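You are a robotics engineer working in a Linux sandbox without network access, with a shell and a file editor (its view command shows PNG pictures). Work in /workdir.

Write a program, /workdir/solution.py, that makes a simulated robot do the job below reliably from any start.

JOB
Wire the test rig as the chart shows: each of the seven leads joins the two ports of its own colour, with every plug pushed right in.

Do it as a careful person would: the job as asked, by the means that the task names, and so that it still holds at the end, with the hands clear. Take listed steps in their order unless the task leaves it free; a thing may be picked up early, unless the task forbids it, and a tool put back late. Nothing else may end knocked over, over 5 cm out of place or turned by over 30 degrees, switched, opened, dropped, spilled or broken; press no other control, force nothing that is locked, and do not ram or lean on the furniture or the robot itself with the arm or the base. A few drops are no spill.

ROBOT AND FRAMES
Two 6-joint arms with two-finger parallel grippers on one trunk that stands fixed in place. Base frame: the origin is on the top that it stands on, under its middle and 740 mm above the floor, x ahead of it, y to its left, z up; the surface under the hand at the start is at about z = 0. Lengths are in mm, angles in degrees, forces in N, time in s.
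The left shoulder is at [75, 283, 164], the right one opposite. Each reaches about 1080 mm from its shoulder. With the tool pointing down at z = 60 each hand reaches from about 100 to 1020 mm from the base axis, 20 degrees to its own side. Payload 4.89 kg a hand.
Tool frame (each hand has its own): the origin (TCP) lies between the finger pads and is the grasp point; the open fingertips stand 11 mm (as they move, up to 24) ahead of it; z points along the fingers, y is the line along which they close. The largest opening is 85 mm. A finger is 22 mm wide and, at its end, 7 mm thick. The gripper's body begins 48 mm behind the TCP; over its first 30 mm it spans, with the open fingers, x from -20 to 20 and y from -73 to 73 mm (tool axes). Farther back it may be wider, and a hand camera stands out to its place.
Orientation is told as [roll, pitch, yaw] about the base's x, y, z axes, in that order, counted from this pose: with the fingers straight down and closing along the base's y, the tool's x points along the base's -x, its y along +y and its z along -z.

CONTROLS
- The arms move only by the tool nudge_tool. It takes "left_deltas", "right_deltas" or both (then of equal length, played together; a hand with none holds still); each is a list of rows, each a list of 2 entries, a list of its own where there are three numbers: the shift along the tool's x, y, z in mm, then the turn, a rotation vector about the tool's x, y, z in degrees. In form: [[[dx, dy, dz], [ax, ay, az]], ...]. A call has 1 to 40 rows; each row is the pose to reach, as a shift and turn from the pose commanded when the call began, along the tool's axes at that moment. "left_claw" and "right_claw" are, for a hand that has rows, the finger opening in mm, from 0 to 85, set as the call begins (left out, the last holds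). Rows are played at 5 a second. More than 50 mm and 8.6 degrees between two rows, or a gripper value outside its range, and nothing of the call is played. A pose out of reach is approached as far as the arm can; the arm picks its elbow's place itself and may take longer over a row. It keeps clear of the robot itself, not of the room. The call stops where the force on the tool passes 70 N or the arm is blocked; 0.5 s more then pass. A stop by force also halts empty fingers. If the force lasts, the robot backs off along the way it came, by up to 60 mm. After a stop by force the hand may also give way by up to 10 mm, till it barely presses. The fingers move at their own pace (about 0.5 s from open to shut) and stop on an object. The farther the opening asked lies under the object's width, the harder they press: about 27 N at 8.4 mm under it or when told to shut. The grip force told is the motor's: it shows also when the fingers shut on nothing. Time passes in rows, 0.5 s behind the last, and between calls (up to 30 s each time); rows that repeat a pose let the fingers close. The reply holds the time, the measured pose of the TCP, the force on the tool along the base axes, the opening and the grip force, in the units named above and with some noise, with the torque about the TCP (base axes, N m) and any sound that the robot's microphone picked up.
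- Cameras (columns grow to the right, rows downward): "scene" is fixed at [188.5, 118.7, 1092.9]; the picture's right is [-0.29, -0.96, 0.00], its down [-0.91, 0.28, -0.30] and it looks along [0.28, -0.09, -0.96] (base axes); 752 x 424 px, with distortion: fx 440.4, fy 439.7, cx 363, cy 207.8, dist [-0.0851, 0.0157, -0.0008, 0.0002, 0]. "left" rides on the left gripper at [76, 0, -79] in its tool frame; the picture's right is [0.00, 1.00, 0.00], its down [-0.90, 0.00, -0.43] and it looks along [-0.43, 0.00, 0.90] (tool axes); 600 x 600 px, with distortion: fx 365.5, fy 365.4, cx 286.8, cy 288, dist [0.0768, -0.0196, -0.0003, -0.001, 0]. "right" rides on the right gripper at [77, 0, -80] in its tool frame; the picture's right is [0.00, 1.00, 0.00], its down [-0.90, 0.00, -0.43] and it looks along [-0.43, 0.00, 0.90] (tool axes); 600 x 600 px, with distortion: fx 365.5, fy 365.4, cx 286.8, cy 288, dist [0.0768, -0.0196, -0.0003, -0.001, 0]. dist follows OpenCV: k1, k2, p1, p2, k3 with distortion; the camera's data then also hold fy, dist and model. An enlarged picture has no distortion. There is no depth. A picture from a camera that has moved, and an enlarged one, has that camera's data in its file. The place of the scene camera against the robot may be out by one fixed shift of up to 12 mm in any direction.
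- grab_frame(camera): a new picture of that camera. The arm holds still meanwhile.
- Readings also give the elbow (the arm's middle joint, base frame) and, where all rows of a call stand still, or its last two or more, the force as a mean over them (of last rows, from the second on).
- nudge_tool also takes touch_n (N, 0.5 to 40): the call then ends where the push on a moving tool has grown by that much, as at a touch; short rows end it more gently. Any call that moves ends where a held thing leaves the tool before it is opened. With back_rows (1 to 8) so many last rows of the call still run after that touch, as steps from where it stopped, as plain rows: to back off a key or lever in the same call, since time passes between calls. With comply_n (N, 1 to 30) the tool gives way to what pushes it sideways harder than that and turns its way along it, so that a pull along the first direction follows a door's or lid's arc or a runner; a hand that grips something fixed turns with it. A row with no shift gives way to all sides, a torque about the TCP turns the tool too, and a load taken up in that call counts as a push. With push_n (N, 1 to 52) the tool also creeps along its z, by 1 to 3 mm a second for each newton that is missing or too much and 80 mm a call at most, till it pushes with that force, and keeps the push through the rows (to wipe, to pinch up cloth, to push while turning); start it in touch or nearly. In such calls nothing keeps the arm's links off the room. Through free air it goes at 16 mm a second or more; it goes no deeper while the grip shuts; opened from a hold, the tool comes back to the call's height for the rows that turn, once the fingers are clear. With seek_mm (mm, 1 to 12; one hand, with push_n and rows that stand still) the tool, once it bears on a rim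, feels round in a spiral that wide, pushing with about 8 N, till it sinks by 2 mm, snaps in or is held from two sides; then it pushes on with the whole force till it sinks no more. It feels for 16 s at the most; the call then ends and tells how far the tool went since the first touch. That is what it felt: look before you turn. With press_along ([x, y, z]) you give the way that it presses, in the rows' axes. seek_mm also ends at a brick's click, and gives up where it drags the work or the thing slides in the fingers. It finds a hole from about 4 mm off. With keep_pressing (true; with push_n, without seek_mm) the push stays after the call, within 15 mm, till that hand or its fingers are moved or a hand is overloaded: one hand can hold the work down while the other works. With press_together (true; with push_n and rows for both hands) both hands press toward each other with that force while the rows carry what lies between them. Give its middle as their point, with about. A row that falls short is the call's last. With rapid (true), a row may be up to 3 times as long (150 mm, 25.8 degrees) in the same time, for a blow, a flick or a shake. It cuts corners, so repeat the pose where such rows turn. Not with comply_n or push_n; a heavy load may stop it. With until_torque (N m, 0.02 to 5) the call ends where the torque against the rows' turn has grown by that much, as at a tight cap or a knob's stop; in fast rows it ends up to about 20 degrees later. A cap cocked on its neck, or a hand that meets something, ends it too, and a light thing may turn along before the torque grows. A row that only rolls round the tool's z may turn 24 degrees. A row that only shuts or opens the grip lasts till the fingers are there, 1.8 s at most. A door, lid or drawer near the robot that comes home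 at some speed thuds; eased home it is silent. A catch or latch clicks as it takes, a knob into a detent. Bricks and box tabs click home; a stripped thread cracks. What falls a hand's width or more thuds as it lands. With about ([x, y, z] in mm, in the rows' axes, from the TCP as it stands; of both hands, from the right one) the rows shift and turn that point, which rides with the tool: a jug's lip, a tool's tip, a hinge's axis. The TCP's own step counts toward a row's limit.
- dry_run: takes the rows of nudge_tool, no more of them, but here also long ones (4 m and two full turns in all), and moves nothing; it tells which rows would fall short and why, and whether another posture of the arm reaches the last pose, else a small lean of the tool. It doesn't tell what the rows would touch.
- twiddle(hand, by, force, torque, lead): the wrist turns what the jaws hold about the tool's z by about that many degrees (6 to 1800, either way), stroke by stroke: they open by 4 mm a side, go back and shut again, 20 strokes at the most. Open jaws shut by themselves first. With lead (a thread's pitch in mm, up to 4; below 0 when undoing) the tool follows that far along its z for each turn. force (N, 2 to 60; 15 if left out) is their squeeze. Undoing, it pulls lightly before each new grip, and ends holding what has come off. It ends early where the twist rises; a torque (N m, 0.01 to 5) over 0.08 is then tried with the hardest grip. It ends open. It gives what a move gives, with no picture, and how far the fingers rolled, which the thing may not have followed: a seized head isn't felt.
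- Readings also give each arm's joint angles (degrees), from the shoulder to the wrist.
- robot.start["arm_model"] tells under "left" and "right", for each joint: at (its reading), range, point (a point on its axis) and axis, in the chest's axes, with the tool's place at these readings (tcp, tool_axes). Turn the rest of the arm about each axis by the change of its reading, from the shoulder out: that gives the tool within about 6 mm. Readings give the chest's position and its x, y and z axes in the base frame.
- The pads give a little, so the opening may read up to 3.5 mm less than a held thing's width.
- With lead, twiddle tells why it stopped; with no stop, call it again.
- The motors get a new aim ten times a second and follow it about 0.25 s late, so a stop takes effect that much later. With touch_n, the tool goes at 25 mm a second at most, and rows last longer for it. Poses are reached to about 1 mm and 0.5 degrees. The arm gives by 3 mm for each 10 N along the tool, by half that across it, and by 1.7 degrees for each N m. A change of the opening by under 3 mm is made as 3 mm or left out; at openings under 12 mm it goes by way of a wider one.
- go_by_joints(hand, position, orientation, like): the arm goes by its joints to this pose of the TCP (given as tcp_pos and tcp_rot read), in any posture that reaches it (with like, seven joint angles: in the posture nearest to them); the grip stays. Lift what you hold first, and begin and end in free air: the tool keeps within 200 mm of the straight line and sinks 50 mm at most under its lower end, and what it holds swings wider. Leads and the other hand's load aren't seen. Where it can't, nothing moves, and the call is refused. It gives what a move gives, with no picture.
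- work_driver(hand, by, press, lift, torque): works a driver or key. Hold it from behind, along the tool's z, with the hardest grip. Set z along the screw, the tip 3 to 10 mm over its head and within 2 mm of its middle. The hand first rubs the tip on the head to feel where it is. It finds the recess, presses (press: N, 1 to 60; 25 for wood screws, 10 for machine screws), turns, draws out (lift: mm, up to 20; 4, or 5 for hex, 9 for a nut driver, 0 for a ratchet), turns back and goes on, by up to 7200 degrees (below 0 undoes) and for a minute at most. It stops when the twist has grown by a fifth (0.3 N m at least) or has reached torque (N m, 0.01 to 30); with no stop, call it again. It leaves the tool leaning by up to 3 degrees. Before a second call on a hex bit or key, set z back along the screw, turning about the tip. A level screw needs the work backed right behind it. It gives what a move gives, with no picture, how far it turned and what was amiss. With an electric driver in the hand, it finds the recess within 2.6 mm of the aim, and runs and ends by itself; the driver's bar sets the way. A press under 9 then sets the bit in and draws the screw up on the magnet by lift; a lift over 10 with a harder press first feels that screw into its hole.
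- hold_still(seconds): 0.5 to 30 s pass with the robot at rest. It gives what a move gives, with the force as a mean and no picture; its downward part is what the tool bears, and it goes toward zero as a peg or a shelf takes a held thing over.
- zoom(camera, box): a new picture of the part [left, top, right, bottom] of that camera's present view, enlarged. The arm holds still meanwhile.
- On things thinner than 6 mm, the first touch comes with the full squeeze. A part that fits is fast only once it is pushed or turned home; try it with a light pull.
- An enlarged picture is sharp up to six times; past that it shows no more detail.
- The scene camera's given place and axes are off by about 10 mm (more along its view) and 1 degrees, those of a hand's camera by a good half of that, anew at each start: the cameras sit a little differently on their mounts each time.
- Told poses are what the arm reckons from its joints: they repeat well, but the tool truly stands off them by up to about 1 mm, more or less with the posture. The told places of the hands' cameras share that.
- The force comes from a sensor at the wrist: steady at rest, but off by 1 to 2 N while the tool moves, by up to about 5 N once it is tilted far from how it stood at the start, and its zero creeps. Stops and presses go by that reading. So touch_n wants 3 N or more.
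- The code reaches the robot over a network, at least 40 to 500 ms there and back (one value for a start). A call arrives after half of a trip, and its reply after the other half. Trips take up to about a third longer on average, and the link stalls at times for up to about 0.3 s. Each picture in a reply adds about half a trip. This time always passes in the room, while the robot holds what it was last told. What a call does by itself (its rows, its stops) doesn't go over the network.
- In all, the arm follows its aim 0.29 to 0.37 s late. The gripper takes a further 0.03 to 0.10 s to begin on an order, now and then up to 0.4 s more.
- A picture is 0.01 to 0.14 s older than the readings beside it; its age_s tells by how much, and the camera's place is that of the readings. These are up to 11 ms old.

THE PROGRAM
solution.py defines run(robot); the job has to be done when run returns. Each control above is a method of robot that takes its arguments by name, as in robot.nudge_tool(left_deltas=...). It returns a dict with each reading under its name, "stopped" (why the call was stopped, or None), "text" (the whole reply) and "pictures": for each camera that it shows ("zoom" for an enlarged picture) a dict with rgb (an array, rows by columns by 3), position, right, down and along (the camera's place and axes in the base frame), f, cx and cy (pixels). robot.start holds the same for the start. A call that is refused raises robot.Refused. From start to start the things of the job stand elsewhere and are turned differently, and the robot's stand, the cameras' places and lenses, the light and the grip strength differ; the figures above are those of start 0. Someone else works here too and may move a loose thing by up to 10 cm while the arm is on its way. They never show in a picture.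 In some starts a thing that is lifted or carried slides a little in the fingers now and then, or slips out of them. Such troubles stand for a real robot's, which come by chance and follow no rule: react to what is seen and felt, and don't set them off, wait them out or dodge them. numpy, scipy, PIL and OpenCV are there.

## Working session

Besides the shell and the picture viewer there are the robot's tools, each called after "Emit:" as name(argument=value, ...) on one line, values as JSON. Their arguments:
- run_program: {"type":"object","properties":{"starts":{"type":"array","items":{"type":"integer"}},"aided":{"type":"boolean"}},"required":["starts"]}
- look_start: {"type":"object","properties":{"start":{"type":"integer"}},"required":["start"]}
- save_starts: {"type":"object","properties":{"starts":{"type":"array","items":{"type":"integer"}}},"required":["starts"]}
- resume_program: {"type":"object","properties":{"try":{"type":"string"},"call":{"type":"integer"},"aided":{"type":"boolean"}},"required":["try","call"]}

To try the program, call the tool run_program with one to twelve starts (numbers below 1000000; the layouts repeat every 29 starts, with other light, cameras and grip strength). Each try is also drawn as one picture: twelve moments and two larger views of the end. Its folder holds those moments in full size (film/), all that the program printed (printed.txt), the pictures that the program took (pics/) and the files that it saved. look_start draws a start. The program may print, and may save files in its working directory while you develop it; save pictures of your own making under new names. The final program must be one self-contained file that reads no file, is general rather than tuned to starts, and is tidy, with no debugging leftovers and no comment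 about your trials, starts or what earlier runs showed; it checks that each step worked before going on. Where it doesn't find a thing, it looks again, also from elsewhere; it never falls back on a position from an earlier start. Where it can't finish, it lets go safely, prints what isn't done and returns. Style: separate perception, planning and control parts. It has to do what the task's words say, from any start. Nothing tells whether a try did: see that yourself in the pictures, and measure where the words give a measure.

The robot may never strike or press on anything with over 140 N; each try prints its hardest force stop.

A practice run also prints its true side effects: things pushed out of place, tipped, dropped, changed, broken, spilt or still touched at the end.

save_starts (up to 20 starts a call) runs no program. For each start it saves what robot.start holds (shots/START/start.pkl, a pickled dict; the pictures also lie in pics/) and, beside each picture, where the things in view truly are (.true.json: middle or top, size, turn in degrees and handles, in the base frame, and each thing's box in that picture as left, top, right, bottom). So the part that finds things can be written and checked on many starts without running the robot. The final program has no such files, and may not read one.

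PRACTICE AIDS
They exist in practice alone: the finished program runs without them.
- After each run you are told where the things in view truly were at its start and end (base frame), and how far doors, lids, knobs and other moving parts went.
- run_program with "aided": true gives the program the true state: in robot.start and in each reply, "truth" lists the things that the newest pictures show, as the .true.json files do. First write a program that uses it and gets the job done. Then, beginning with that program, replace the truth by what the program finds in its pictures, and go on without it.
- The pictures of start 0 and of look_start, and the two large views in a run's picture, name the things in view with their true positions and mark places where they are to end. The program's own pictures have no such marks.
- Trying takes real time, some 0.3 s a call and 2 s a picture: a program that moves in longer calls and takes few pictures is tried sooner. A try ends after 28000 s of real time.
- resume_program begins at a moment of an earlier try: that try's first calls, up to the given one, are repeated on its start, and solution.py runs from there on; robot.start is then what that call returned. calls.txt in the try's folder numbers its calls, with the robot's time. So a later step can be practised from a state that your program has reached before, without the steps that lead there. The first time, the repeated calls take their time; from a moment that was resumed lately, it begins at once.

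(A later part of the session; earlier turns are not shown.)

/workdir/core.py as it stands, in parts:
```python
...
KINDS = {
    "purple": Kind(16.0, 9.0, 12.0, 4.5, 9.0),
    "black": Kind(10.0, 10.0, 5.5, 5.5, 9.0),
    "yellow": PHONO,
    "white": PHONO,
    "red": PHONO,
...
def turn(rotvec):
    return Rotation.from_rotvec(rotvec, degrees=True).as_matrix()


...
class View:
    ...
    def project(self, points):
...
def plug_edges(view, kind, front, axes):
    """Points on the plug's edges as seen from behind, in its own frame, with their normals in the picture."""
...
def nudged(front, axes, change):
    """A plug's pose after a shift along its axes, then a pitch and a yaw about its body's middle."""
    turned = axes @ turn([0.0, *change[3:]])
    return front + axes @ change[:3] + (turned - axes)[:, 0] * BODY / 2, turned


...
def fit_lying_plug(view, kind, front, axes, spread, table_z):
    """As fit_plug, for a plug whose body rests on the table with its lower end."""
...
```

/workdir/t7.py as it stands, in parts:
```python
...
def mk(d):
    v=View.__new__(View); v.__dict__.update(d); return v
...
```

```bash
cd /workdir && cat src/70_ports.py src/80_work.py src/90_run.py; cat rec.py t7.py
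```

```text
# =============================================================================
# The job
# =============================================================================

def first_look(hands):
    """Look ahead from the home lanes until both cameras have seen ports."""
    lanes = {hand: HOME_LANE * OUTWARD[hand.side] for hand in hands}
    move_together({hand: [([hand.aim[0] - 40.0, lanes[hand], hand.aim[2]], attitude())] for hand in hands})
    for x, z, tilt in ((350.0, 230.0, 15), (420.0, 220.0, 25), (290.0, 220.0, 0), (500.0, 220.0, 30)):
        move_together({hand: [([x, lanes[hand], z], attitude(tilt))] for hand in hands})
        for hand in hands:
            hand.map.add(hand.look())
        if all(len(hand.map.ports) > 1 for hand in hands):
            return True
    return False


def calibrate(hands):
    """Look at the ports from many sides, which fixes both their places and the cameras' mounts."""
    stances = ((10, 0, 0, 280), (25, 0, 20, 250), (30, 25, 0, 250), (40, 0, 0, 230), (30, -25, 0, 250),
               (25, 0, -20, 250))
    for tilt, yaw, roll, distance in stances:
        goals = {}
        for hand in hands:
            outward = OUTWARD[hand.side]
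            target = np.array([hand.map.face_x, hand.room.end() - 150.0 * outward, PORT_HEIGHT])
            pose = camera_on(target, distance, attitude(tilt, yaw * outward, roll * outward))
            goals[hand] = [hand.room.nearest_fit(*pose)]
        move_together(goals)
        for hand in hands:
            hand.map.add(hand.look())


def rest_pose(hand):
    return hand.room.nearest_fit([hand.map.face_x - 80.0, hand.room.end(), 220.0], attitude())


def sweep_ports(hand):
    """Pass along the rig from its end inward, then back with a close look at each of the hand's ports."""
    def look_from(y, distance, height, tilt):
        hand.move(hand.room.nearest_fit([hand.map.face_x - distance, y, height], attitude(tilt)))
        hand.map.add(hand.look())

    colours, outward = SERVES[hand.side], OUTWARD[hand.side]
    for y in hand.room.end() - outward * np.arange(0.0, 600.0, 85.0):
        look_from(y, 55.0, 140.0, 20)
        if not hand.map.lacks(colours, sightings=3):
            break
    for y in sorted((p.place[1] for c in colours for p in hand.map.of_colour(c)), key=lambda y: y * outward):
        look_from(y, 55.0, 80.0, 12)
    hand.move(rest_pose(hand))


def survey(hands):
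    """A top view of the table in front of the rig."""
    left, right = hands
    views = []
    for insets in ((75.0, 280.0), (280.0, 75.0)):
        move_together({hand: hand.route(hand.room.nearest_fit(
            [hand.map.face_x - 28.0, hand.room.end() - inset * OUTWARD[hand.side], 225.0], attitude(-25)))
            for hand, inset in zip(hands, insets)})
        views += [hand.look() for hand in hands]
    face = left.map.face_x
    return TopView(views, (face - 340.0, right.room.end() - 190.0), (face - 12.0, left.room.end() + 190.0))


OFFSETS={}
def run(robot):
    import pickle
    np.set_printoptions(precision=1,suppress=True,linewidth=200)
    hands = [Hand(robot, side) for side in SERVES]
    first_look(hands)
    calibrate(hands)
    move_together({hand: [rest_pose(hand)] for hand in hands})
    for hand in hands: sweep_ports(hand)
    pickle.dump({h.side:(h.map.mount,[(p.colour,p.place,len(p.sightings)) for p in h.map.ports]) for h in hands},open('cal.pkl','wb'))
    done=set(); notes=[]; out=open('notes.txt','w')
    def say(*a): print(*a,file=out,flush=True)
    for it in range(16):
        table=survey(hands)
        options=[]
        for hand in hands:
            for colour in SERVES[hand.side]:
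                free=[p for p in hand.map.of_colour(colour) if p not in done]
                plugs=sorted([p for p in table.plugs(colour)[:len(free)] if p.score>0.6],key=lambda p:-p.front[1])
                for plug,port in zip(plugs,free):
                    H=working_holds(hand.room,table,plug,port)
                    if H and H[0].cost<20: options.append((H[0].cost*5+hand.map.face_x-plug.front[0],hand,plug,port,H))
        options.sort(key=lambda o:o[0]); choice=None
        for _,hand,plug,port,H in options:
            tried=set()
            for h in H:
                if h.cost<20 and h.tilt not in tried:
                    tried.add(h.tilt)
                    if hand.reaches(h.pose()): choice=h; break
            if choice: break
        if not choice: say('nothing to take'); break
        hold=choice; kind=plug.kind
        say(it,plug.colour,plug.front,'yaw %.0f'%plug.yaw,'->',port.place,'tilt',hold.tilt,'open',hold.opening,'cost %.1f'%hold.cost,'setback %.0f'%np.linalg.norm(hold.point-plug.front))
        other=hands[1-hands.index(hand)]; other.move(rest_pose(other))
        hand.move(opening=hold.opening)
        hand.move(*hand.route(hold.pose(45)))
        n=dict(plug=(plug.colour,plug.front,plug.yaw),port=port.place,side=hand.side); notes.append(n)
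        def shot(name,pt,r):
            v=hand.look_closely(pt,r); n[name]=(vars(v),hand.pose(),hand.opening)
        shot('close',plug.at(-14),42)
        hand.move(hold.pose(15))
        hand.move(hold.pose(-3),step=2,touch=4)
        tz=hand.pose()[0][2]-hold.pose()[0][2]
        hand.move((hand.aim+0.8*UP,hand.aim_axes))
        hand.move(*[(hand.aim,hand.aim_axes)]*2,opening=0)
        place,axes=hand.pose()
        say('  touch %.1f'%tz,'z %.1f'%(place[2]-hold.pose()[0][2]),'width %.1f'%hand.opening,hand.force)
        front=axes.T@(plug.front+tz*UP-place); front[1]=0; n['front']=front
        yaw=hand.reply[hand.side+'_tcp_rot'][2]
        shot('shut',plug.at(-10),26)
        goal_axes=turn([0,0,-yaw])@axes
        at=lambda gap,up=0:(port.place+[-gap,0,up]-goal_axes@front,goal_axes)
        hand.move((hand.aim+70*UP,hand.aim_axes),at(30,33),at(kind.pin_length+6),touch=8) or say('  carry stopped',hand.force,hand.reply['stopped'])
        err=lambda:hand.pose()[0]+hand.pose()[1]@front+kind.pin_length*heading(0.0)-port.place
        for k in range(3):
            e=err()*[0,1,1]
            if np.abs(e).max()<0.4: break
            hand.move((hand.aim-e,hand.aim_axes))
        shot('port',port.place-[22,0,0],28)
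        say('  before',err(),hand.force,'width %.1f'%hand.opening)
        hand.sounds=[]; start=hand.aim.copy()
        hand.move((start+[kind.pin_length+6+4,0,0],hand.aim_axes),step=1.5,touch=20)
        say('  pushed',err(),hand.force,hand.sounds)
        if not hand.sounds:
            shot('miss',port.place-[15,0,0],28)
            r=robot.nudge_tool(**{hand.side+'_deltas':[[[0,0,0],[0,0,0]]]*3},push_n=24,seek_mm=4,press_along=(hand.aim_axes.T@heading(0.0)).tolist())
            hand.take_in(r,[hand.pose()])
            say('  seek',err(),hand.force,hand.sounds,r['stopped'],{k:v for k,v in r.items() if not k.startswith(('left','right','chest')) and k not in('text','pictures','stopped')})
        shot('in',port.place-[15,0,0],28)
        hand.move((hand.pose()[0],hand.aim_axes),opening=kind.width+8)
        hand.move((hand.aim+[-8,0,50],hand.aim_axes),touch=8)
        if hand.sounds: done.add(port)
        pickle.dump(notes,open('notes.pkl','wb'))
    print(len(done),'done')
import pickle as _pk, cv2 as _cv
class Rec:
    """dev only: logs every reply"""
    def __init__(s,robot,name='log.pkl'):
        s._r=robot; s.start=robot.start; s.Refused=robot.Refused; s._f=open(name,'wb'); s._put('start',{},robot.start)
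    def _put(s,n,kw,r):
        q=dict(r); q['pictures']={c:{**p,'rgb':_cv.imencode('.png',p['rgb'])[1].tobytes()} for c,p in r.get('pictures',{}).items()}
        _pk.dump((n,kw,q),s._f); s._f.flush()
    def __getattr__(s,n):
        f=getattr(s._r,n)
        def g(**kw):
            r=f(**kw); s._put(n,kw,r); return r
        return g
def load_log(path):
    import numpy as np
    out=[]
    with open(path,'rb') as f:
        while True:
            try: n,kw,r=_pk.load(f)
            except EOFError: break
            for p in r['pictures'].values(): p['rgb']=_cv.imdecode(np.frombuffer(p['rgb'],np.uint8),1)
            out.append((n,kw,r))
    return out
import sys,pickle,time
from core import *
from mont import mont
np.set_printoptions(precision=1,suppress=True,linewidth=200)
def mk(d):
    v=View.__new__(View); v.__dict__.update(d); return v
def overlay(v,kind,f,a):
    im=np.ascontiguousarray(v.rgb[...,::-1]); im=(255*(im/255.)**0.7).astype(np.uint8)
    P,_=plug_edges(v,kind,f,a)
    for p in v.project(f+P@a.T): cv2.circle(im,tuple(np.round(p*4).astype(int)),3,(255,255,0),-1,shift=2)
    return im
ang=lambda a:(np.degrees(np.arcsin(a[2,0])),np.degrees(np.arctan2(a[1,0],a[0,0])))
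if __name__=='__main__':
  ims={}
  for run in sys.argv[1:]:
    N=pickle.load(open(run+'/notes.pkl','rb'))
    for i,n in enumerate(N[:13]):
        c,f0,yaw=n['plug']; k=KINDS[c]; t=time.time()
        v=mk(n['close'][0]); f1,a1,q1=fit_lying_plug(v,k,f0,turn([0,0,yaw]),(2,2,0.05,2,4),0.0); I=[overlay(v,k,f1,a1)]
        v=mk(n['shut'][0]); P,A=n['shut'][1]; l=A.T@(f1-P); l[1]=0; ty=np.degrees(np.arctan2(-A[1,0],-A[0,0]))
        a=turn([0,0,ty-ang(a1)[1]])@a1
        f2,a2,q2=fit_lying_plug(v,k,P+A@l,a,(1.5,1,0.05,2,1),0.0); I.append(overlay(v,k,f2,a2))
        l2=A.T@(f2-P); r2=A.T@a2
        v=mk(n['port'][0]); P,A=n['port'][1]
        f3,a3,q3=fit_plug(v,k,P+A@l2,A@r2,(2,0.7,0.05,3,1)); I.append(overlay(v,k,f3,a3))
        print(i,c[:3],'close',f1-f0,np.array(ang(a1))-[0,yaw],'%.2f'%q1,'shut',a2.T@(n['shut'][1][1]@(l2-l)),np.array(ang(a2))-[0,ty],'%.2f'%q2,'port',a3.T@(f3-P-A@l2),np.array(ang(a3))-ang(A@r2),'%.2f'%q3,'tip',f3+a3[:,0]*k.pin_length-n['port'][0 if 0 else slice(None)] if 0 else '','%.1fs'%(time.time()-t))
        ims.setdefault(c,I)
  mont([ims[c][j][60:540,150:450] for j in range(3) for c in ('purple','black','white','green','blue','red')],6,'v/a.png',0.9)
```

```bash
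cd /workdir && ls runs | tail -8; ls runs/012_start0; cat runs/012_start0/notes.txt | head -80
```

```text
011_start10
011_start17
011_start2
011_start24
011_start26
011_start5
012_start0
012_start18
cal.pkl
calls.txt
film
film.png
log.pkl
notes.pkl
notes.txt
pics
printed.txt
solution.py
0 purple [477.  442.3   4.5] yaw 1 -> [510.  384.2  41.9] tilt 12 open 26.0 cost 0.0 setback 19
  touch -0.2 z 0.9 width 16.0 [-0.2  0.4  0. ]
  before [-6.7 -0.1 -0.3] [-0.2  0.3 -0.2] width 16.0
  pushed [ 9.2  0.5 -0. ] [-14.7   1.4   3.2] ['snap']
1 black [474.6 231.3   5. ] yaw 3 -> [509.9 213.1  42. ] tilt 12 open 20.0 cost 0.0 setback 19
  touch 0.1 z 0.9 width 10.0 [-0.4  0.3  0.2]
  before [-6.   0.4 -0.3] [-0.7  0.2 -0.2] width 10.0
  pushed [ 9.   0.6 -0.2] [-13.7   2.1   2.4] ['snap']
2 black [472.8 296.3   5. ] yaw 1 -> [510.  297.1  41.9] tilt 12 open 20.0 cost 0.0 setback 19
  touch 0.0 z 1.2 width 10.0 [-0.1  0.1 -0.2]
  before [-5.9  0.4  0.1] [-0.7  0.  -0.5] width 10.0
  pushed [ 7.3  0.6 -0.7] [ 3.6  0.3 -2.1] []
  seek [10.7  0.7 -2.5] [-1.3  0.  -0.9] ['snap'] stopped in row 3 (left hand): it sank and bears again, or is held from two sides; the commanded pose is now the measured one {'time_s': 206.8, 'the left tool went since the first touch': [6.8, 0.1, 1.3], 'heard': 'snap', 'stopped in row 3 (left hand)': 'it sank and bears again, or is held from two sides; the commanded pose is now the measured one'}
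3 white [471.5  20.1   5.8] yaw -12 -> [509.8  89.1  41.8] tilt 12 open 21.5 cost 0.0 setback 19
  touch 0.1 z 1.0 width 11.2 [-0.4  0.2 -0.5]
  before [-6.4  0.3  0.3] [-0.6  0.  -0.7] width 11.2
  pushed [10.1  0.7  0.4] [-10.2   4.    2.5] ['snap']
4 white [455.8 -45.4   5.8] yaw -21 -> [509.7 -62.9  41.8] tilt 12 open 21.5 cost 0.0 setback 19
  touch 0.2 z 1.0 width 11.2 [-0.9 -0.2 -0.3]
  before [-6.5 -0.4  0.2] [-0.6  0.  -0.2] width 11.2
  pushed [10.   0.9  0.3] [-11.9   3.3   1.8] ['snap']
5 green [ 448.9 -367.8    4.5] yaw -39 -> [ 510.4 -143.    42.5] tilt 12 open 19.0 cost 0.0 setback 19
  touch 0.2 z 1.2 width 9.2 [ 0.3 -0.2  0.5]
  before [-5.6  0.3 -0.8] [ 0.5 -0.7 -1.2] width 9.2
  pushed [13.6  0.1 -1.6] [-13.1  -2.2   0.7] ['snap']
6 purple [478.  377.2   4.5] yaw 11 -> [509.8 171.1  42. ] tilt 12 open 20.0 cost 11.5 setback 28
  touch 5.9 z 6.4 width 0.0 [-0.1  0.8  3.3]
  before [-5.8 -0.1  0.1] [-0.6 -0.1 -0.2] width 0.0
  pushed [12.6 -0.7  0.6] [-0.9  0.  -0.1] []
  seek [26.4 -4.4  1.9] [-9.1  0.1  6.5] [] None {'time_s': 398.9, 'the left tool went since the first touch': [-0.3, -3.9, 1.3]}
7 yellow [410.2 154.3   5.8] yaw -17 -> [509.7 129.2  42. ] tilt 12 open 21.5 cost 0.0 setback 19
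  touch 0.1 z 1.2 width 11.2 [-0.8 -0.1  0.2]
  before [-5.8 -0.4 -0.2] [-0.7  0.1 -0.3] width 11.2
  pushed [10.5  0.7  0.1] [-10.9   1.2   1.1] ['snap']
8 green [ 405.7 -419.4    4.5] yaw -63 -> [ 510.2 -387.8   42.6] tilt 12 open 19.0 cost 0.0 setback 19
  touch 0.2 z 1.3 width 9.2 [-0.1 -0.7  0.1]
  before [-5.9 -0.3  0.3] [-0.8 -0.7 -0.1] width 9.2
  pushed [10.8 -0.  -1.3] [-0.1 -1.4 -3.6] []
  seek [11.7  0.  -2.4] [-1.  -0.7 -1.9] [] stopped in row 3 (right hand): it sank and bears again, or is held from two sides; the commanded pose is now the measured one {'time_s': 485.6, 'the right tool went since the first touch': [1.0, -0.8, -1.1], 'stopped in row 3 (right hand)': 'it sank and bears again, or is held from two sides; the commanded pose is now the measured one'}
9 blue [ 390.5 -260.3    5. ] yaw -5 -> [ 510.3 -280.9   42.5] tilt 17 open 30.0 cost 1.2 setback 19
  touch -0.4 z 0.6 width 20.1 [ 0.  -1.2  0.1]
  before [-5.9 -0.1  0.2] [-0.6 -1.  -1.1] width 20.1
  pushed [ 8.   0.  -0.7] [-0.9 -1.8 -3.4] ['snap']
10 blue [ 411.7 -167.8    5. ] yaw 35 -> [ 510.2 -186.    42.5] tilt 17 open 30.0 cost 1.2 setback 19
  touch -0.3 z 0.7 width 20.1 [-0.4 -1.2 -0.9]
  before [-6.  -0.2 -0.3] [-1.1 -1.  -0.2] width 20.1
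  pushed [ 7.9  0.3 -0.8] [-16.1  -1.3  -1.1] ['snap']
11 red [ 363.2 -124.8    5.8] yaw 10 -> [ 510.4 -102.    42.5] tilt 12 open 21.5 cost 0.0 setback 19
  touch 0.2 z 1.1 width 11.2 [-0.2 -1.3  0.5]
  before [-5.9  0.3 -0.1] [-0.3 -1.  -0.4] width 11.2
  pushed [ 5.  -0.2 -0.4] [-2.1 -0.5 -1.5] []
  seek [ 8.4  0.2 -0. ] [-1.  -0.9 -0.5] ['snap'] stopped in row 3 (right hand): it sank and bears again, or is held from two sides; the commanded pose is now the measured one {'time_s': 615.0, 'the right tool went since the first touch': [4.8, 0.7, 1.7], 'heard': 'snap', 'stopped in row 3 (right hand)': 'it sank and bears again, or is held from two sides; the commanded pose is now the measured one'}
12 yellow [416.4  48.5   5.8] yaw -32 -> [510.  -22.9  41.8] tilt 12 open 15.5 cost 11.5 setback 16
  touch 0.3 z 1.2 width 11.6 [-0.7  0.4 -0.9]
  before [-6.   0.4  0.3] [-0.6  0.  -0.9] width 11.6
  pushed [ 7.   0.6 -0.4] [-1.5 -0.8 -0.4] []
  seek [ 8.1  0.6 -0.3] [-1.9  0.4 -1.1] [] stopped in row 3 (left hand): it sank and bears again, or is held from two sides; the commanded pose is now the measured one {'time_s': 668.4, 'the left tool went since the first touch': [4.2, 0.2, 2.6], 'stopped in row 3 (left hand)': 'it sank and bears again, or is held from two sides; the commanded pose is now the measured one'}
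13 yellow [502.2 -11.2   5.8] yaw -3 -> [510.  -22.9  41.8] tilt 12 open 21.5 cost 0.0 setback 19
  touch 32.2 z 34.3 width 24.8 [-8.  -4.7 13.5]
  carry stopped [-0.6  0.6 -0.7] stopped in row 1 (left hand): the held thing left the tool; the commanded pose is now the measured one
  before [ 2.4 -0.5  4.2] [-7.5  4.9 29.6] width 0.0
  pushed [ 4.9 -1.   3.5] [0.5 0.1 3.5] []
  seek [16.3 -1.1  5.5] [-24.7  -1.3   3.7] [] None {'time_s': 718.0, 'the left tool went since the first touch': [11.9, -0.6, 3.4]}
14 yellow [501.9 -11.8   5.8] yaw 0 -> [510.  -22.9  41.8] tilt 12 open 21.5 cost 0.0 setback 19
  touch 0.0 z 0.8 width 13.3 [-2.8 -5.4 -0.8]
  carry stopped [-0.5  0.4 -0.6] stopped in row 1 (left hand): the force on the tool changed by as much as was asked; the commanded pose now lies on the row's line, as far along as the tool got
  before [ 1.6 -0.3  0.3] [-0.9  0.5 -1. ] width 12.1
  pushed [13.6 -0.4 -0.1] [-2.2  0.  -0.8] []
  seek [13.8  0.3 -0. ] [-9.2  1.7 -2.3] [] None {'time_s': 769.3, 'the left tool went since the first touch': [0.3, 0.4, 0.1]}
15 yellow [492.  -36.8   5.8] yaw -2 -> [510.  -22.9  41.8] tilt 12 open 15.5 cost 3.0 setback 19
  touch 0.1 z 1.0 width 11.6 [-0.6  0.3 -0.8]
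  before [-6.4 -0.   0.2] [-0.7  0.  -0.8] width 11.6
  pushed [ 0.4 -0.2  0.2] [-1.7  0.4 -1. ] []
  seek [4.  0.7 2.1] [-2.3 -0.9 -1.7] [] stopped in row 3 (left hand): it sank and bears again, or is held from two sides; the commanded pose is now the measured one {'time_s': 816.9, 'the left tool went since the first touch': [4.6, 1.5, 3.1], 'stopped in row 3 (left hand)': 'it sank and bears again, or is held from two sides; the commanded pose is now the measured one'}
```

View /workdir/start0/pics/000_scene.png

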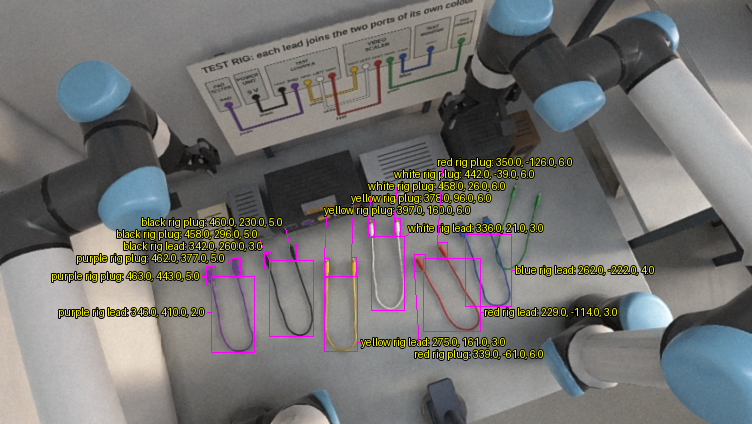

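View /workdir/runs/012_start18/film.png

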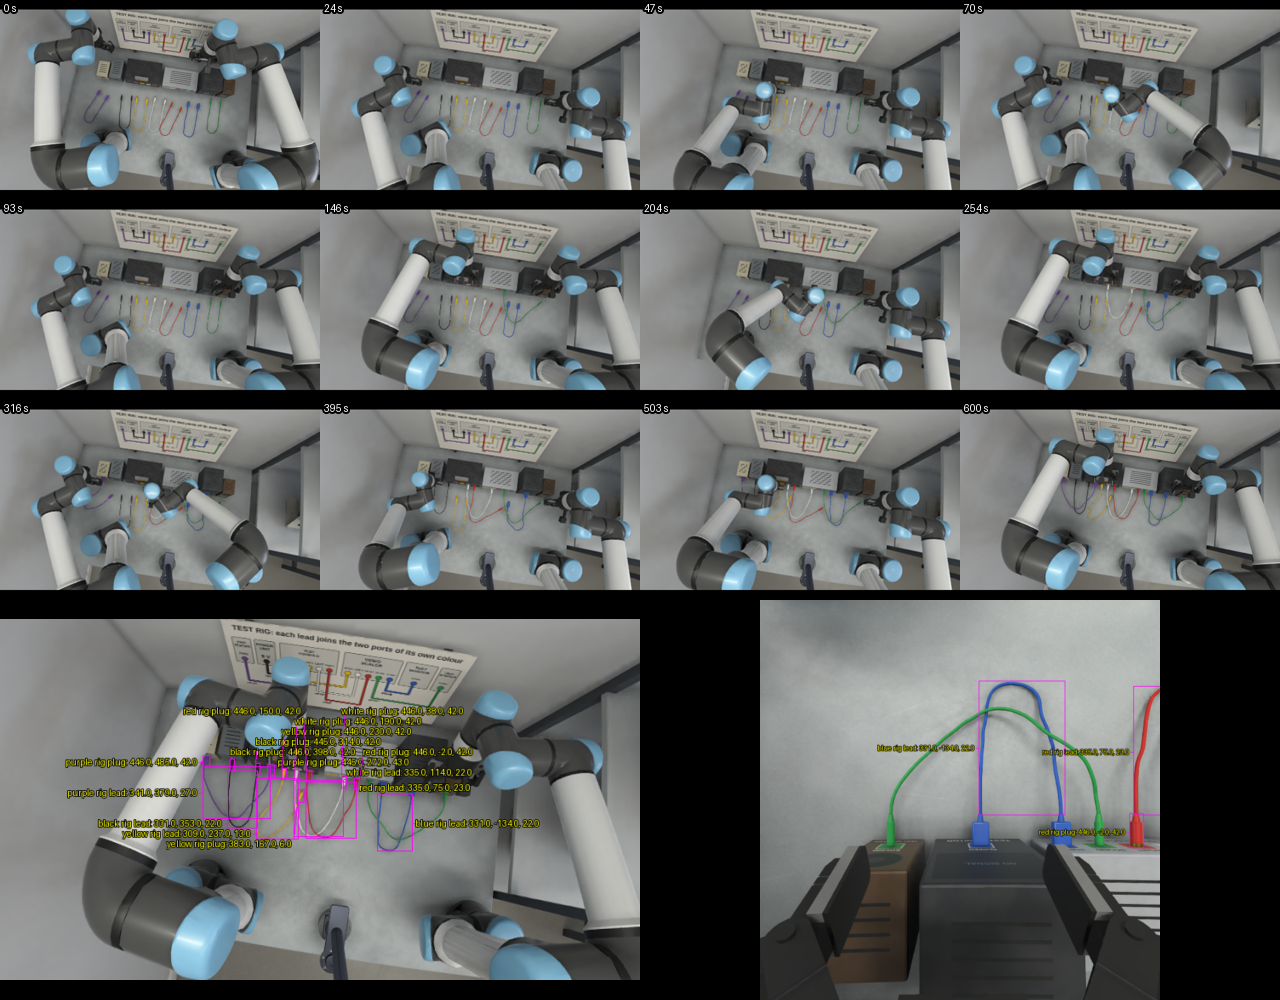

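```bash
cd /workdir && cat runs/012_start18/notes.txt | cut -c1-200; cat t6.py t4.py mont.py; ls shots/0 shots/0/pics
```

```text
0 green [ 433.8 -228.8    4.5] yaw -2 -> [460.6 -43.5  42.1] tilt 12 open 19.0 cost 0.0 setback 19
  touch 0.2 z 1.5 width 9.3 [0.1 0.5 0.6]
  before [-6.1 -0.  -0.4] [-0.7  0.8  0.1] width 9.3
  pushed [10.1  0.4 -1.8] [-0.8  1.7 -0.3] []
  seek [16.2  0.4 -4.2] [-2.  -0.2 -0.8] ['snap'] stopped in row 3 (right hand): it sank and bears again, or is held from two sides; the commanded pose is now the measured one {'time_s': 137.2, 'the r
1 white [392.9 132.8   5.8] yaw -4 -> [459.5 189.   41.8] tilt 12 open 21.5 cost 0.0 setback 19
  touch 0.0 z 1.4 width 11.2 [0.  0.  0.4]
  before [-6.4  0.1 -0.3] [ 0.  -0.1  0.2] width 11.2
  pushed [10.1  0.7 -0.1] [-13.5   4.3   2.9] ['snap']
2 white [391.2  60.7   5.8] yaw -23 -> [459.4  36.9  41.7] tilt 12 open 21.5 cost 0.0 setback 19
  touch 0.1 z 1.2 width 11.2 [-0.3  1.   0.2]
  before [-6.1 -0.3  0. ] [ 0.   0.4 -0.1] width 11.2
  pushed [10.1  0.8  0.1] [-12.7   5.    2.7] ['snap']
3 blue [ 387.3 -149.4    5. ] yaw -2 -> [ 460.4 -181.5   42.3] tilt 17 open 30.0 cost 1.2 setback 19
  touch -0.2 z 0.9 width 19.8 [-0.2  0.9  0.1]
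  before [-6.1  0.2  0.1] [-0.3  1.  -0.8] width 19.8
  pushed [ 8.7  0.  -0.4] [-5.8 -0.3 -0.5] ['snap']
4 purple [375.8 503.    4.5] yaw -21 -> [459.5 483.9  41.8] tilt 12 open 26.0 cost 0.0 setback 19
  touch 0.0 z 0.9 width 16.0 [0.2 0.8 0.3]
  before [-6.1 -0.2  0. ] [-0.2  0.5  0.1] width 16.0
  pushed [8.7 0.6 0.2] [-15.7   3.    2.9] ['snap']
5 red [375.6  18.2   5.8] yaw -19 -> [460.5 149.7  42.4] tilt 12 open 21.5 cost 0.0 setback 19
  touch 0.3 z 1.4 width 11.2 [-0.8  1.2 -0.2]
  before [-5.8 -0.1  0.7] [-0.2  0.8 -0.5] width 11.2
  pushed [ 9.9  0.5 -0.1] [-13.6   0.    0.3] ['snap']
6 black [373.9 286.4   5. ] yaw 6 -> [459.7 312.9  41.8] tilt 12 open 20.0 cost 0.0 setback 19
  touch 0.0 z 1.5 width 9.9 [ 0.2  0.8 -0.3]
  before [-6.4 -0.4 -0.3] [-0.3  0.6 -1. ] width 9.9
  pushed [ 7.9  0.6 -0.3] [-15.3   4.8   3. ] ['snap']
7 black [392.2 377.1   5. ] yaw 12 -> [459.7 396.9  41.8] tilt 12 open 20.0 cost 0.0 setback 19
  touch 0.3 z 1.2 width 10.2 [ 0.   0.4 -0.5]
  before [-6.4  0.3  0.2] [ 0.1  0.2 -0.6] width 10.2
  pushed [ 8.8  0.8 -0.7] [-12.3   3.2  -0.3] ['snap']
8 yellow [373.6 252.3   5.8] yaw 2 -> [459.5 228.9  41.8] tilt 12 open 21.5 cost 0.0 setback 19
  touch 0.5 z 1.1 width 11.2 [ 0.4  0.6 -0.2]
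  before [-6.3  0.2 -0.1] [-0.1  0.6 -0.7] width 11.2
  pushed [9.9 1.1 0.2] [-13.1   2.9   5.9] ['snap']
9 blue [390.6 -84.3   5. ] yaw -2 -> [460.6 -86.6  42. ] tilt 17 open 27.0 cost 4.2 setback 16
  touch 0.1 z 1.1 width 19.8 [-0.2  0.7 -0.4]
  before [-6.4  0.  -0.4] [-0.5  0.9 -0.7] width 19.8
  pushed [ 8.6 -0.1 -0.3] [-14.4   1.1   2.2] ['snap']
10 purple [361.2 414.6   4.5] yaw -38 -> [459.7 270.9  41.7] tilt 8 open 26.0 cost 1.0 setback 19
  touch -0.1 z 0.9 width 16.0 [0.  1.1 0. ]
  before [-6.  -0.3 -0. ] [ 0.1  0.4 -0.6] width 16.0
  pushed [5.7 0.9 0.1] [-0.6  3.5 -1.5] []
  seek [8.1 1.2 0.1] [-1.4  1.  -1.6] ['snap'] stopped in row 3 (left hand): it sank and bears again, or is held from two sides; the commanded pose is now the measured one {'time_s': 515.4, 'the left 
11 red [352.3 -53.2   5.8] yaw -51 -> [460.6  -2.5  42.1] tilt 12 open 21.5 cost 0.0 setback 19
  touch 0.3 z 1.2 width 11.2 [-0.4  1.1  0.1]
  before [-6.  -0.2  0. ] [-0.4  1.2 -0.2] width 11.2
  pushed [9.8 0.4 0.1] [-11.8   2.3   2.5] ['snap']
12 green [ 411.4 -258.6    4.5] yaw -45 -> [ 460.2 -288.5   42.5] tilt 12 open 19.0 cost 0.0 setback 19
  touch 0.4 z 0.9 width 9.6 [-0.3  1.8  0.3]
  before [-6.3 -0.3 -0.2] [-0.4  0.7  0. ] width 9.6
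  pushed [13.7  0.3 -0.5] [-12.7   0.4   0.7] ['snap']
nothing to take
import sys,pickle
from core import *
from rec import load_log
from mont import mont
ims=[]
for d in sys.argv[1:]:
    L=load_log(d+'/log.pkl'); cal=pickle.load(open(d+'/cal.pkl','rb'))
    G=[(kw['camera'],r) for n,kw,r in L if n=='grab_frame'][-4:]
    face=np.median([p[1][0] for p in cal['left'][1]]); mid=max(p[1][1] for p in cal['left'][1])-385
    g=plane_grid([face+20,mid+520,4],[-1,0,0],[0,-1,0],np.arange(0,340,0.7),np.arange(0,1040,0.7))
    out=np.zeros(g.shape,np.uint8); best=np.full(g.shape[:2],1e9)
    for side,r in G:
        v=View(r['pictures'][side],cal[side][0]); im,ins=v.sample(g); o=np.abs(g[...,1]-v.place[1]); b=ins&(o<best); best[b]=o[b]; out[b]=im[b]
    ims.append(out[...,::-1])
mont(ims,1,'v/a.png')
import numpy as np, time, pickle
from core import *
from mont import mont
S=pickle.load(open('v/surveys.pkl','rb'))
COL={'purple':(200,60,160),'black':(0,0,0),'yellow':(0,220,240),'white':(255,255,255),'red':(0,0,230),'blue':(230,80,0),'green':(0,170,0)}
def draw(T,plugs=(),k=1):
    im=np.full(T.seen.shape+(3,),120.,np.float32)*(0.6+0.4*T.seen[...,None])
    for c,s in T.shares.items(): im+=s[...,None]*(np.array(COL[c])-120)
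    im=cv2.resize(np.clip(im,0,255).astype(np.uint8),None,fx=k,fy=k,interpolation=cv2.INTER_LINEAR)
    P=lambda p:tuple(np.round(((p-T.origin)[1::-1]+0.5)*k-0.5).astype(int))
    for p in plugs:
        n=heading(p.yaw+90)*p.kind.width/2
        cv2.polylines(im,[np.array([P(p.front+n),P(p.at(9)),P(p.front-n),P(p.at(-28)-n),P(p.at(-28)+n)])],True,(255,255,0),1)
        for q,_ in T.trace_cord(p,100): cv2.circle(im,P(q),0,(255,255,0),-1)
    return np.ascontiguousarray(im[::-1,::-1])
if __name__=='__main__':
  ims=[]
  for d,(face,V) in S.items():
    views=[View(pic,m) for side,pic,m,_ in V]
    t=time.time(); T=TopView(views,(face-340,-520),(face-12,560)); t1=time.time()-t
    pl=[p for c in KINDS for p in T.plugs(c)]
    tr=[x for v in V for x in (v[3] or []) if 'plug' in x['name']]
    out=[]
    for p in pl:
        c=p.at((p.kind.pin_length-37)/2); m=[x for x in tr if x['name'].startswith(p.colour) and np.linalg.norm(np.array(x['centre'])-c)<12]
        out.append('%s %.2f'%(p.colour[:3],p.score)+(' (%.0f,%.0f,%.0f)'%(*(c-m[0]['centre'])[:2],wrap(p.yaw-90-m[0]['yaw'])) if m else ''))
    print(d[5:],len(pl),'%.1f %.1f'%(t1,time.time()-t),'; '.join(out))
    ims.append(cv2.resize(draw(T,pl),None,fx=0.74,fy=0.74,interpolation=cv2.INTER_AREA))
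  mont(ims,2,'v/a.png')
import sys, cv2, numpy as np
def mont(ims, cols, out=None, scale=1.0):
    ims=[cv2.imread(i) if isinstance(i,str) else i for i in ims]
    if scale!=1: ims=[cv2.resize(i,None,fx=scale,fy=scale,interpolation=cv2.INTER_AREA if scale<1 else cv2.INTER_CUBIC) for i in ims]
    h=max(i.shape[0] for i in ims); w=max(i.shape[1] for i in ims)
    rows=(len(ims)+cols-1)//cols
    M=np.zeros((rows*h,cols*w,3),np.uint8)
    for k,i in enumerate(ims):
        if i.ndim==2: i=cv2.cvtColor(i,cv2.COLOR_GRAY2BGR)
        M[k//cols*h:k//cols*h+i.shape[0],k%cols*w:k%cols*w+i.shape[1]]=i
    if out: cv2.imwrite(out,M)
    return M
if __name__=='__main__':
    mont(sys.argv[4:],int(sys.argv[2]),sys.argv[1],float(sys.argv[3]))
shots/0:
pics
start.pkl

shots/0/pics:
000_left.json
000_left.png
000_left.true.json
000_right.json
000_right.png
000_right.true.json
000_scene.json
000_scene.png
000_scene.true.json
```

```bash
cd /workdir && python3 - <<'E'
import json,glob
seen={}
for f in sorted(glob.glob('shots/*/pics/*.true.json')):
    d=json.load(open(f))
    L=d if isinstance(d,list) else d.get('things',d)
    for t in L:
        if 'plug' in t['name']: seen.setdefault(t['name'],[]).append(t)
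for k,v in seen.items(): print(k,len(v),v[0]); print('   ',sorted({tuple(x['size']) for x in v})[:8])
E
python3 t7.py runs/012_start18
```

```text
purple rig plug 192 {'name': 'purple rig plug', 'centre': [463.0, 443.0, 5.0], 'size': [16.0, 9.0, 46.0], 'yaw': -90.0, 'tilt': 90, 'foot_top_z': [0.0, 9.0], 'box': [370, 84, 388, 132]}
    [(16.0, 9.0, 46.0)]
black rig plug 192 {'name': 'black rig plug', 'centre': [458.0, 296.0, 5.0], 'size': [10.0, 10.0, 46.0], 'yaw': -88.0, 'tilt': 90, 'foot_top_z': [0.0, 10.0], 'box': [242, 81, 253, 128]}
    [(10.0, 10.0, 46.0)]
yellow rig plug 192 {'name': 'yellow rig plug', 'centre': [397.0, 160.0, 6.0], 'size': [11.0, 11.0, 47.0], 'yaw': -106.0, 'tilt': 90, 'foot_top_z': [0.0, 11.0], 'box': [103, 5, 119, 62]}
    [(11.0, 11.0, 47.0)]
white rig plug 192 {'name': 'white rig plug', 'centre': [458.0, 26.0, 6.0], 'size': [11.0, 11.0, 47.0], 'yaw': -103.0, 'tilt': 90, 'foot_top_z': [0.0, 11.0], 'box': [-11, 73, 7, 122]}
    [(11.0, 11.0, 47.0)]
red rig plug 192 {'name': 'red rig plug', 'centre': [339.0, -61.0, 6.0], 'size': [11.0, 11.0, 47.0], 'yaw': -80.0, 'tilt': 90, 'foot_top_z': [0.0, 11.0]}
    [(11.0, 11.0, 47.0)]
0 gre close [0.7 0.6 0. ] [-0.1  0.6] 0.49 shut [-0.3 -0.2  0.5] [1.  0.4] 0.61 port [0.1 0.1 0. ] [ 0.  -0.2] 0.61 tip  0.6s
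1 whi close [-0.1  0.9  0. ] [-1.5 -0.2] 0.56 shut [-0.2 -1.  -0. ] [-1.2  0.5] 0.55 port [ 0.7 -0.5  0.1] [ 0.3 -0.2] 0.55 tip  0.6s
2 whi close [-0.8 -1.2  0. ] [-1.1  0. ] 0.57 shut [ 0.3 -1.1  0. ] [-1.5  0.4] 0.55 port [ 0.  -0.2  0.1] [ 0.2 -0.3] 0.52 tip  0.6s
3 blu close [ 1.  -0.9  0. ] [-0.2 -1.1] 0.48 shut [-0.2 -0.2 -0. ] [-0.6  0.1] 0.50 port [1.3 0.1 1.1] [4.9 0.1] 0.54 tip  0.7s
4 pur close [-0.9 -0.7  0. ] [-2.  -0.9] 0.47 shut [-0.1 -1.2 -0. ] [-3.7  0.3] 0.47 port [-0.7  0.3  0.1] [ 0.6 -0.1] 0.46 tip  0.6s
5 red close [0.1 0.1 1. ] [1.9 0.4] 0.58 shut [ 0.1 -0.3 -0.3] [1.4 0. ] 0.58 port [ 0.2 -0.1 -0.6] [-2.5  0. ] 0.58 tip  0.6s
6 bla close [-0.3 -0.9  0.1] [ 0.3 -0.6] 0.56 shut [ 0.2 -1.2  0.2] [0.6 0.3] 0.57 port [-0.1 -0.1  0. ] [ 0.1 -0.2] 0.60 tip  0.5s
7 bla close [-0.  -0.7  0.2] [0.4 0.1] 0.54 shut [ 0.2 -1.4 -0.2] [ 0.  -0.6] 0.58 port [0.5 0.2 0.1] [0.4 0.3] 0.63 tip  0.5s
8 yel close [-0.6 -0.6  0.7] [ 1.4 -0.1] 0.59 shut [-0.2 -1.2 -0.7] [-1.6  0.1] 0.60 port [0.1 0.2 0. ] [0.2 0. ] 0.62 tip  0.6s
9 blu close [0.7 0.2 0. ] [-0.3 -0.2] 0.49 shut [-0.2  0.3 -0. ] [-0.7  0.3] 0.49 port [-0.2 -0.2 -0.3] [-1.1  0.1] 0.50 tip  0.7s
10 pur close [-0.9  0.6  0. ] [-2.4  0.6] 0.50 shut [-0.  -1.2 -0. ] [-4.1  0.2] 0.46 port [-0.  -0.1 -0.1] [-0.3 -0.3] 0.42 tip  0.7s
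11 red close [0.5 0.4 0.8] [1.7 0.5] 0.58 shut [ 0.4 -0.2 -0.1] [1.6 0. ] 0.57 port [-0.   0.  -0.6] [-2.4 -0.3] 0.56 tip  0.6s
12 gre close [ 0.5 -0.6  0. ] [-2.4 -0.5] 0.49 shut [ 0.5 -0.5  0. ] [-1.9 -0.5] 0.58 port [-0.2  0.2 -0.1] [-0.1  0.1] 0.61 tip  0.5s
```

View /workdir/v/a.png

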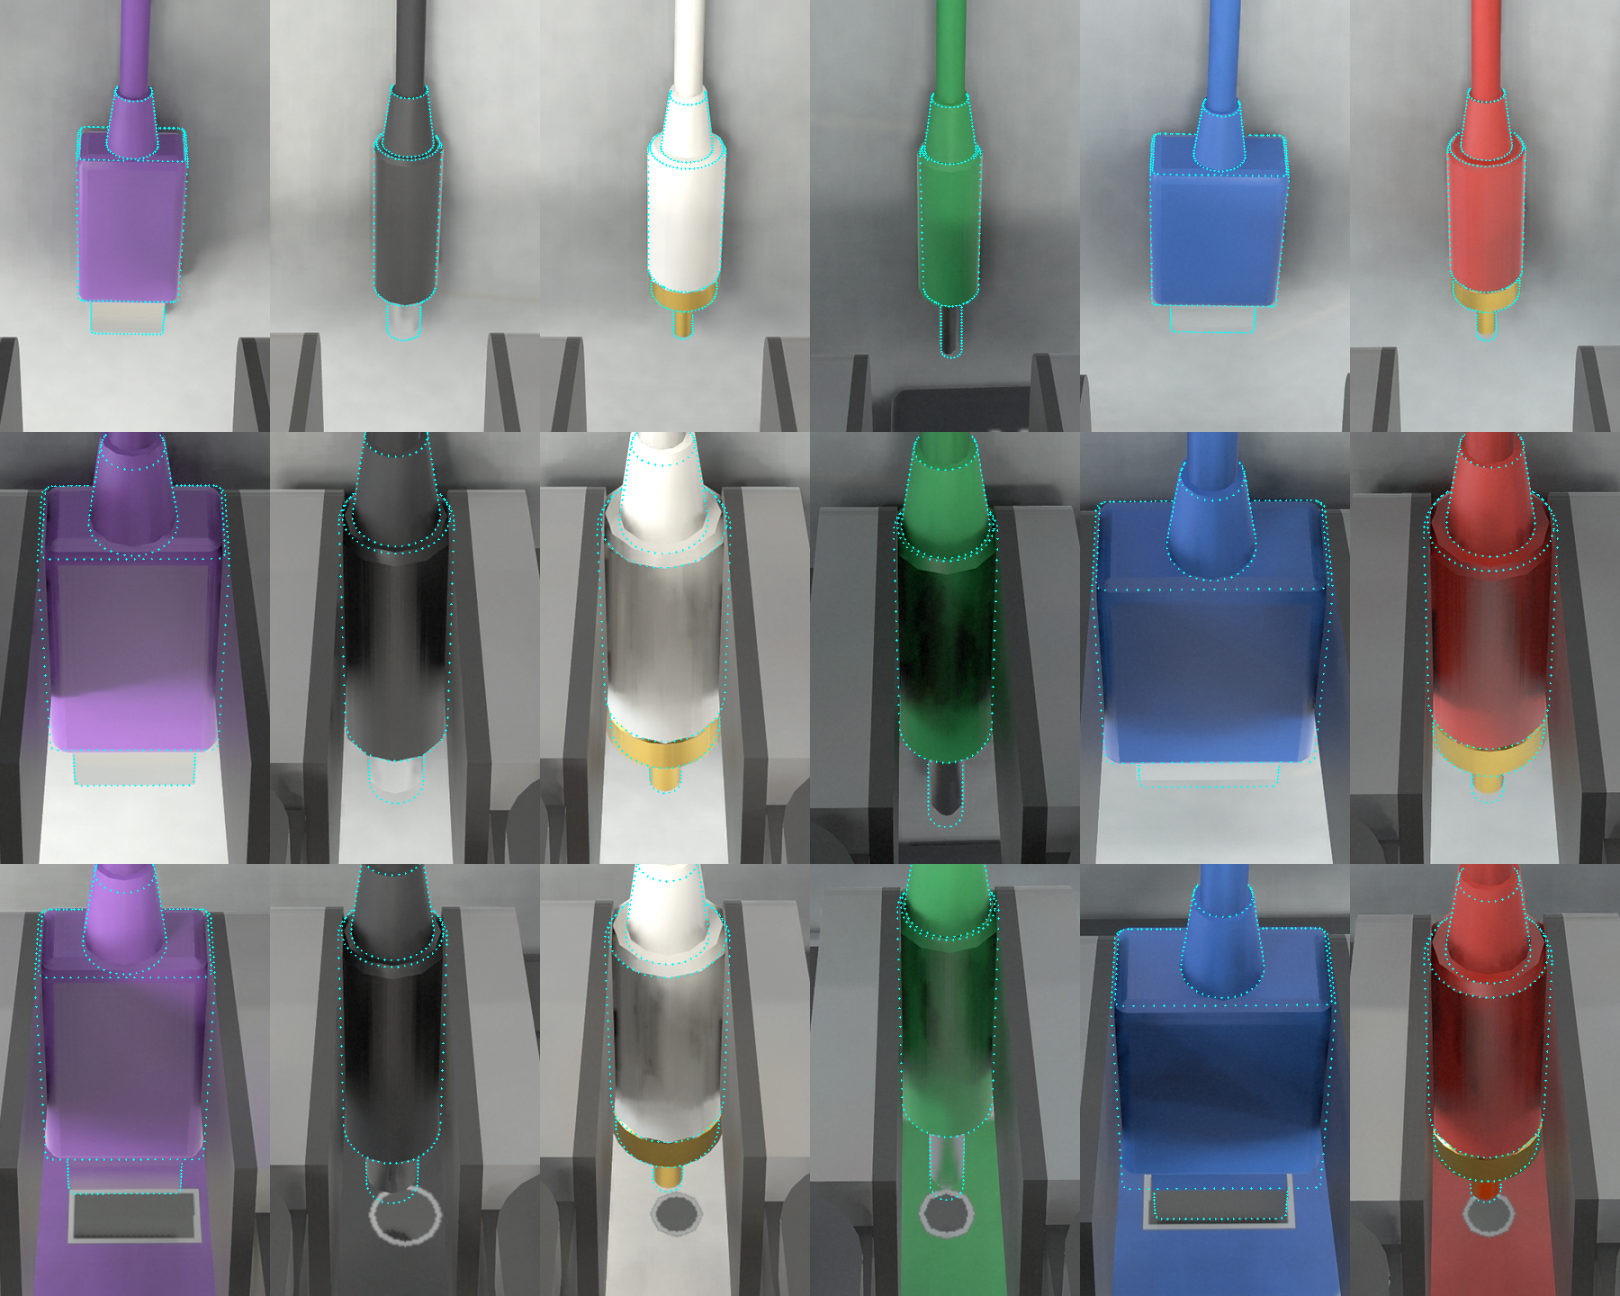

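```bash
cd /workdir && cat > t9.py <<'E'
import sys,pickle,time
import core
from core import *
from t7 import mk,ang
from mont import mont
np.set_printoptions(precision=2,suppress=True,linewidth=200)
# dims: w,h,body,boot,b0,b1,cham,pinw,pinh,pinl,taper,collar,colw,round
def parts(d,flat):
    w,h,body,boot,b0,b1,ch,pw,ph,pl,tp,col,cw,r=d
    def section(x,width,height,fl=False,r=r):
        a=np.radians(np.arange(0,360,15)+7.5); y,z=np.cos(a),np.sin(a)
        if fl: return np.column_stack([np.full(24,x),np.sign(y)*(width/2-r)+r*y,np.sign(z)*(height/2-r)+r*z])
        return np.column_stack([np.full(24,x),y*width/2,z*height/2])
    if not flat: h=w; ph=pw
    rear=-body-boot
    B=[section(x,w-i,h-i,flat) for x,i in((-body+ch,0),(-body,2*ch),(-col-ch,0),(-col,2*ch))]
    C=[section(x,cw,cw) for x in(-col,0.0)]
    return [[section(x,4,4) for x in(rear-25,rear)],[section(rear,b0,b0),section(-body,b1,b1)],B]+[C]*bool(col)+[[section(0,pw,ph,flat,0.3),section(pl-tp,pw,ph,flat,0.3),section(pl,pw-tp,ph-tp,flat,0.3)]]
N=[n for run in ('012_start0','012_start18') for n in pickle.load(open(f'runs/{run}/notes.pkl','rb'))[:13]]
groups={'purple':[0,17],'black':[1,19],'phono':[3,7,14,18,21,11],'green':[5,13],'blue':[9,16]}
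g=sys.argv[1]; data=[]
for i in groups[g]:
    n=N[i]; c,f0,yaw=n['plug']; k=KINDS[c]
    v=mk(n['close'][0]); f1,a1,_=fit_lying_plug(v,k,f0,turn([0,0,yaw]),(2,2,0.05,0.01,4),0.0); data.append([v,f1,a1])
    v=mk(n['shut'][0]); P,A=n['shut'][1]; l=A.T@(f1-P); l[1]=0; ty=np.degrees(np.arctan2(-A[1,0],-A[0,0]))
    f2,a2,_=fit_lying_plug(v,k,P+A@l,turn([0,0,ty]),(1.5,1,0.05,0.01,1),0.0); data.append([v,f2,a2])
for D in data:
    im=cv2.GaussianBlur(np.log(D[0].rgb.astype(np.float32)+20),(0,0),2.0); D.append([cv2.Sobel(im,-1,*o)/8 for o in((1,0),(0,1))])
d=np.array([k.width,k.height,28,9,5.2,7.6,1.0,k.pin_width,k.pin_height,k.pin_length,0.8,k.collar,k.width-.5,1.0])
def q(D,P,Nn,f,a):
    px=D[0].project(f+P@a.T).astype(np.float32)[:,None]; s=D[0].focal[0]/np.linalg.norm(f-D[0].place)
    gx,gy=(cv2.remap(S,px,None,cv2.INTER_LINEAR)[:,0] for S in D[3]); e=np.linalg.norm(gx*Nn[:,:1]+gy*Nn[:,1:],axis=1)*s
    return np.mean(e/(e+.5))
from scipy.optimize import minimize
def total(d,keep=False):
    core.plug_parts=lambda kind:parts(d,k.flat); t=0
    for D in data:
        f=D[1].copy(); f[2]=(d[1] if k.flat else d[0])/2
        P,Nn=plug_edges(D[0],k,f,D[2]); best=(q(D,P,Nn,f,D[2]),f,D[2])
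        for dx in(-.4,-.2,.2,.4):
            ff=f+D[2][:,0]*dx; best=max(best,(q(D,P,Nn,ff,D[2]),ff,D[2]),key=lambda b:b[0])
        if keep:
            r=minimize(lambda c:-q(D,P,Nn,*nudged(best[1],D[2],np.array([c[0],c[1],0,0,c[2]]))),np.zeros(3),method='Nelder-Mead',options=dict(initial_simplex=np.vstack([np.zeros(3),np.eye(3)*.2]),maxfev=60))
            D[1],D[2]=nudged(best[1],D[2],np.array([r.x[0],r.x[1],0,0,r.x[2]]))
        t+=best[0]
    return t/len(data)
idx=[0,2,3,4,5,6,7,9,10]+([1,8,13] if k.flat else [])+([11,12] if k.collar else [])
for step in(1.0,0.5,0.5,0.25,0.25,0.12):
    total(d,True); cur=total(d)
    for j in idx:
        for s in(step,-step):
            e=d.copy(); e[j]+=s
            if j==2: e[3]-=s
            if e[j]<0: continue
            t=total(e)
            if t>cur: cur,d=t,e; break
print(g,'%.3f'%cur,dict(zip('w h body boot b0 b1 ch pw ph pl tp col cw r'.split(),d.round(2).tolist())))
E
(for g in purple black green; do python3 t9.py $g; done) & (for g in phono blue; do python3 t9.py $g; done); wait
```

```text
purple 0.524 {'w': 15.25, 'h': 9.25, 'body': 28.0, 'boot': 9.0, 'b0': 5.2, 'b1': 7.72, 'ch': 1.25, 'pw': 12.0, 'ph': 4.25, 'pl': 8.0, 'tp': 0.8, 'col': 0.0, 'cw': 15.5, 'r': 0.87}
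black 0.592 {'w': 9.75, 'h': 10.0, 'body': 28.5, 'boot': 9.0, 'b0': 5.2, 'b1': 7.6, 'ch': 1.0, 'pw': 3.88, 'ph': 5.5, 'pl': 9.0, 'tp': 0.68, 'col': 0.0, 'cw': 9.5, 'r': 1.0}
green 0.569 {'w': 9.0, 'h': 9.0, 'body': 28.25, 'boot': 9.5, 'b0': 5.32, 'b1': 7.6, 'ch': 0.75, 'pw': 2.75, 'ph': 3.5, 'pl': 13.5, 'tp': 0.8, 'col': 0.0, 'cw': 8.5, 'r': 1.0}
phono 0.590 {'w': 11.25, 'h': 11.5, 'body': 29.0, 'boot': 9.0, 'b0': 5.2, 'b1': 7.6, 'ch': 0.87, 'pw': 2.95, 'ph': 3.2, 'pl': 9.33, 'tp': 0.8, 'col': 3.88, 'cw': 10.5, 'r': 1.0}
blue 0.571 {'w': 19.88, 'h': 9.75, 'body': 28.5, 'boot': 8.88, 'b0': 5.32, 'b1': 7.85, 'ch': 0.63, 'pw': 14.25, 'ph': 4.5, 'pl': 7.88, 'tp': 0.68, 'col': 0.0, 'cw': 19.5, 'r': 2.0}
```

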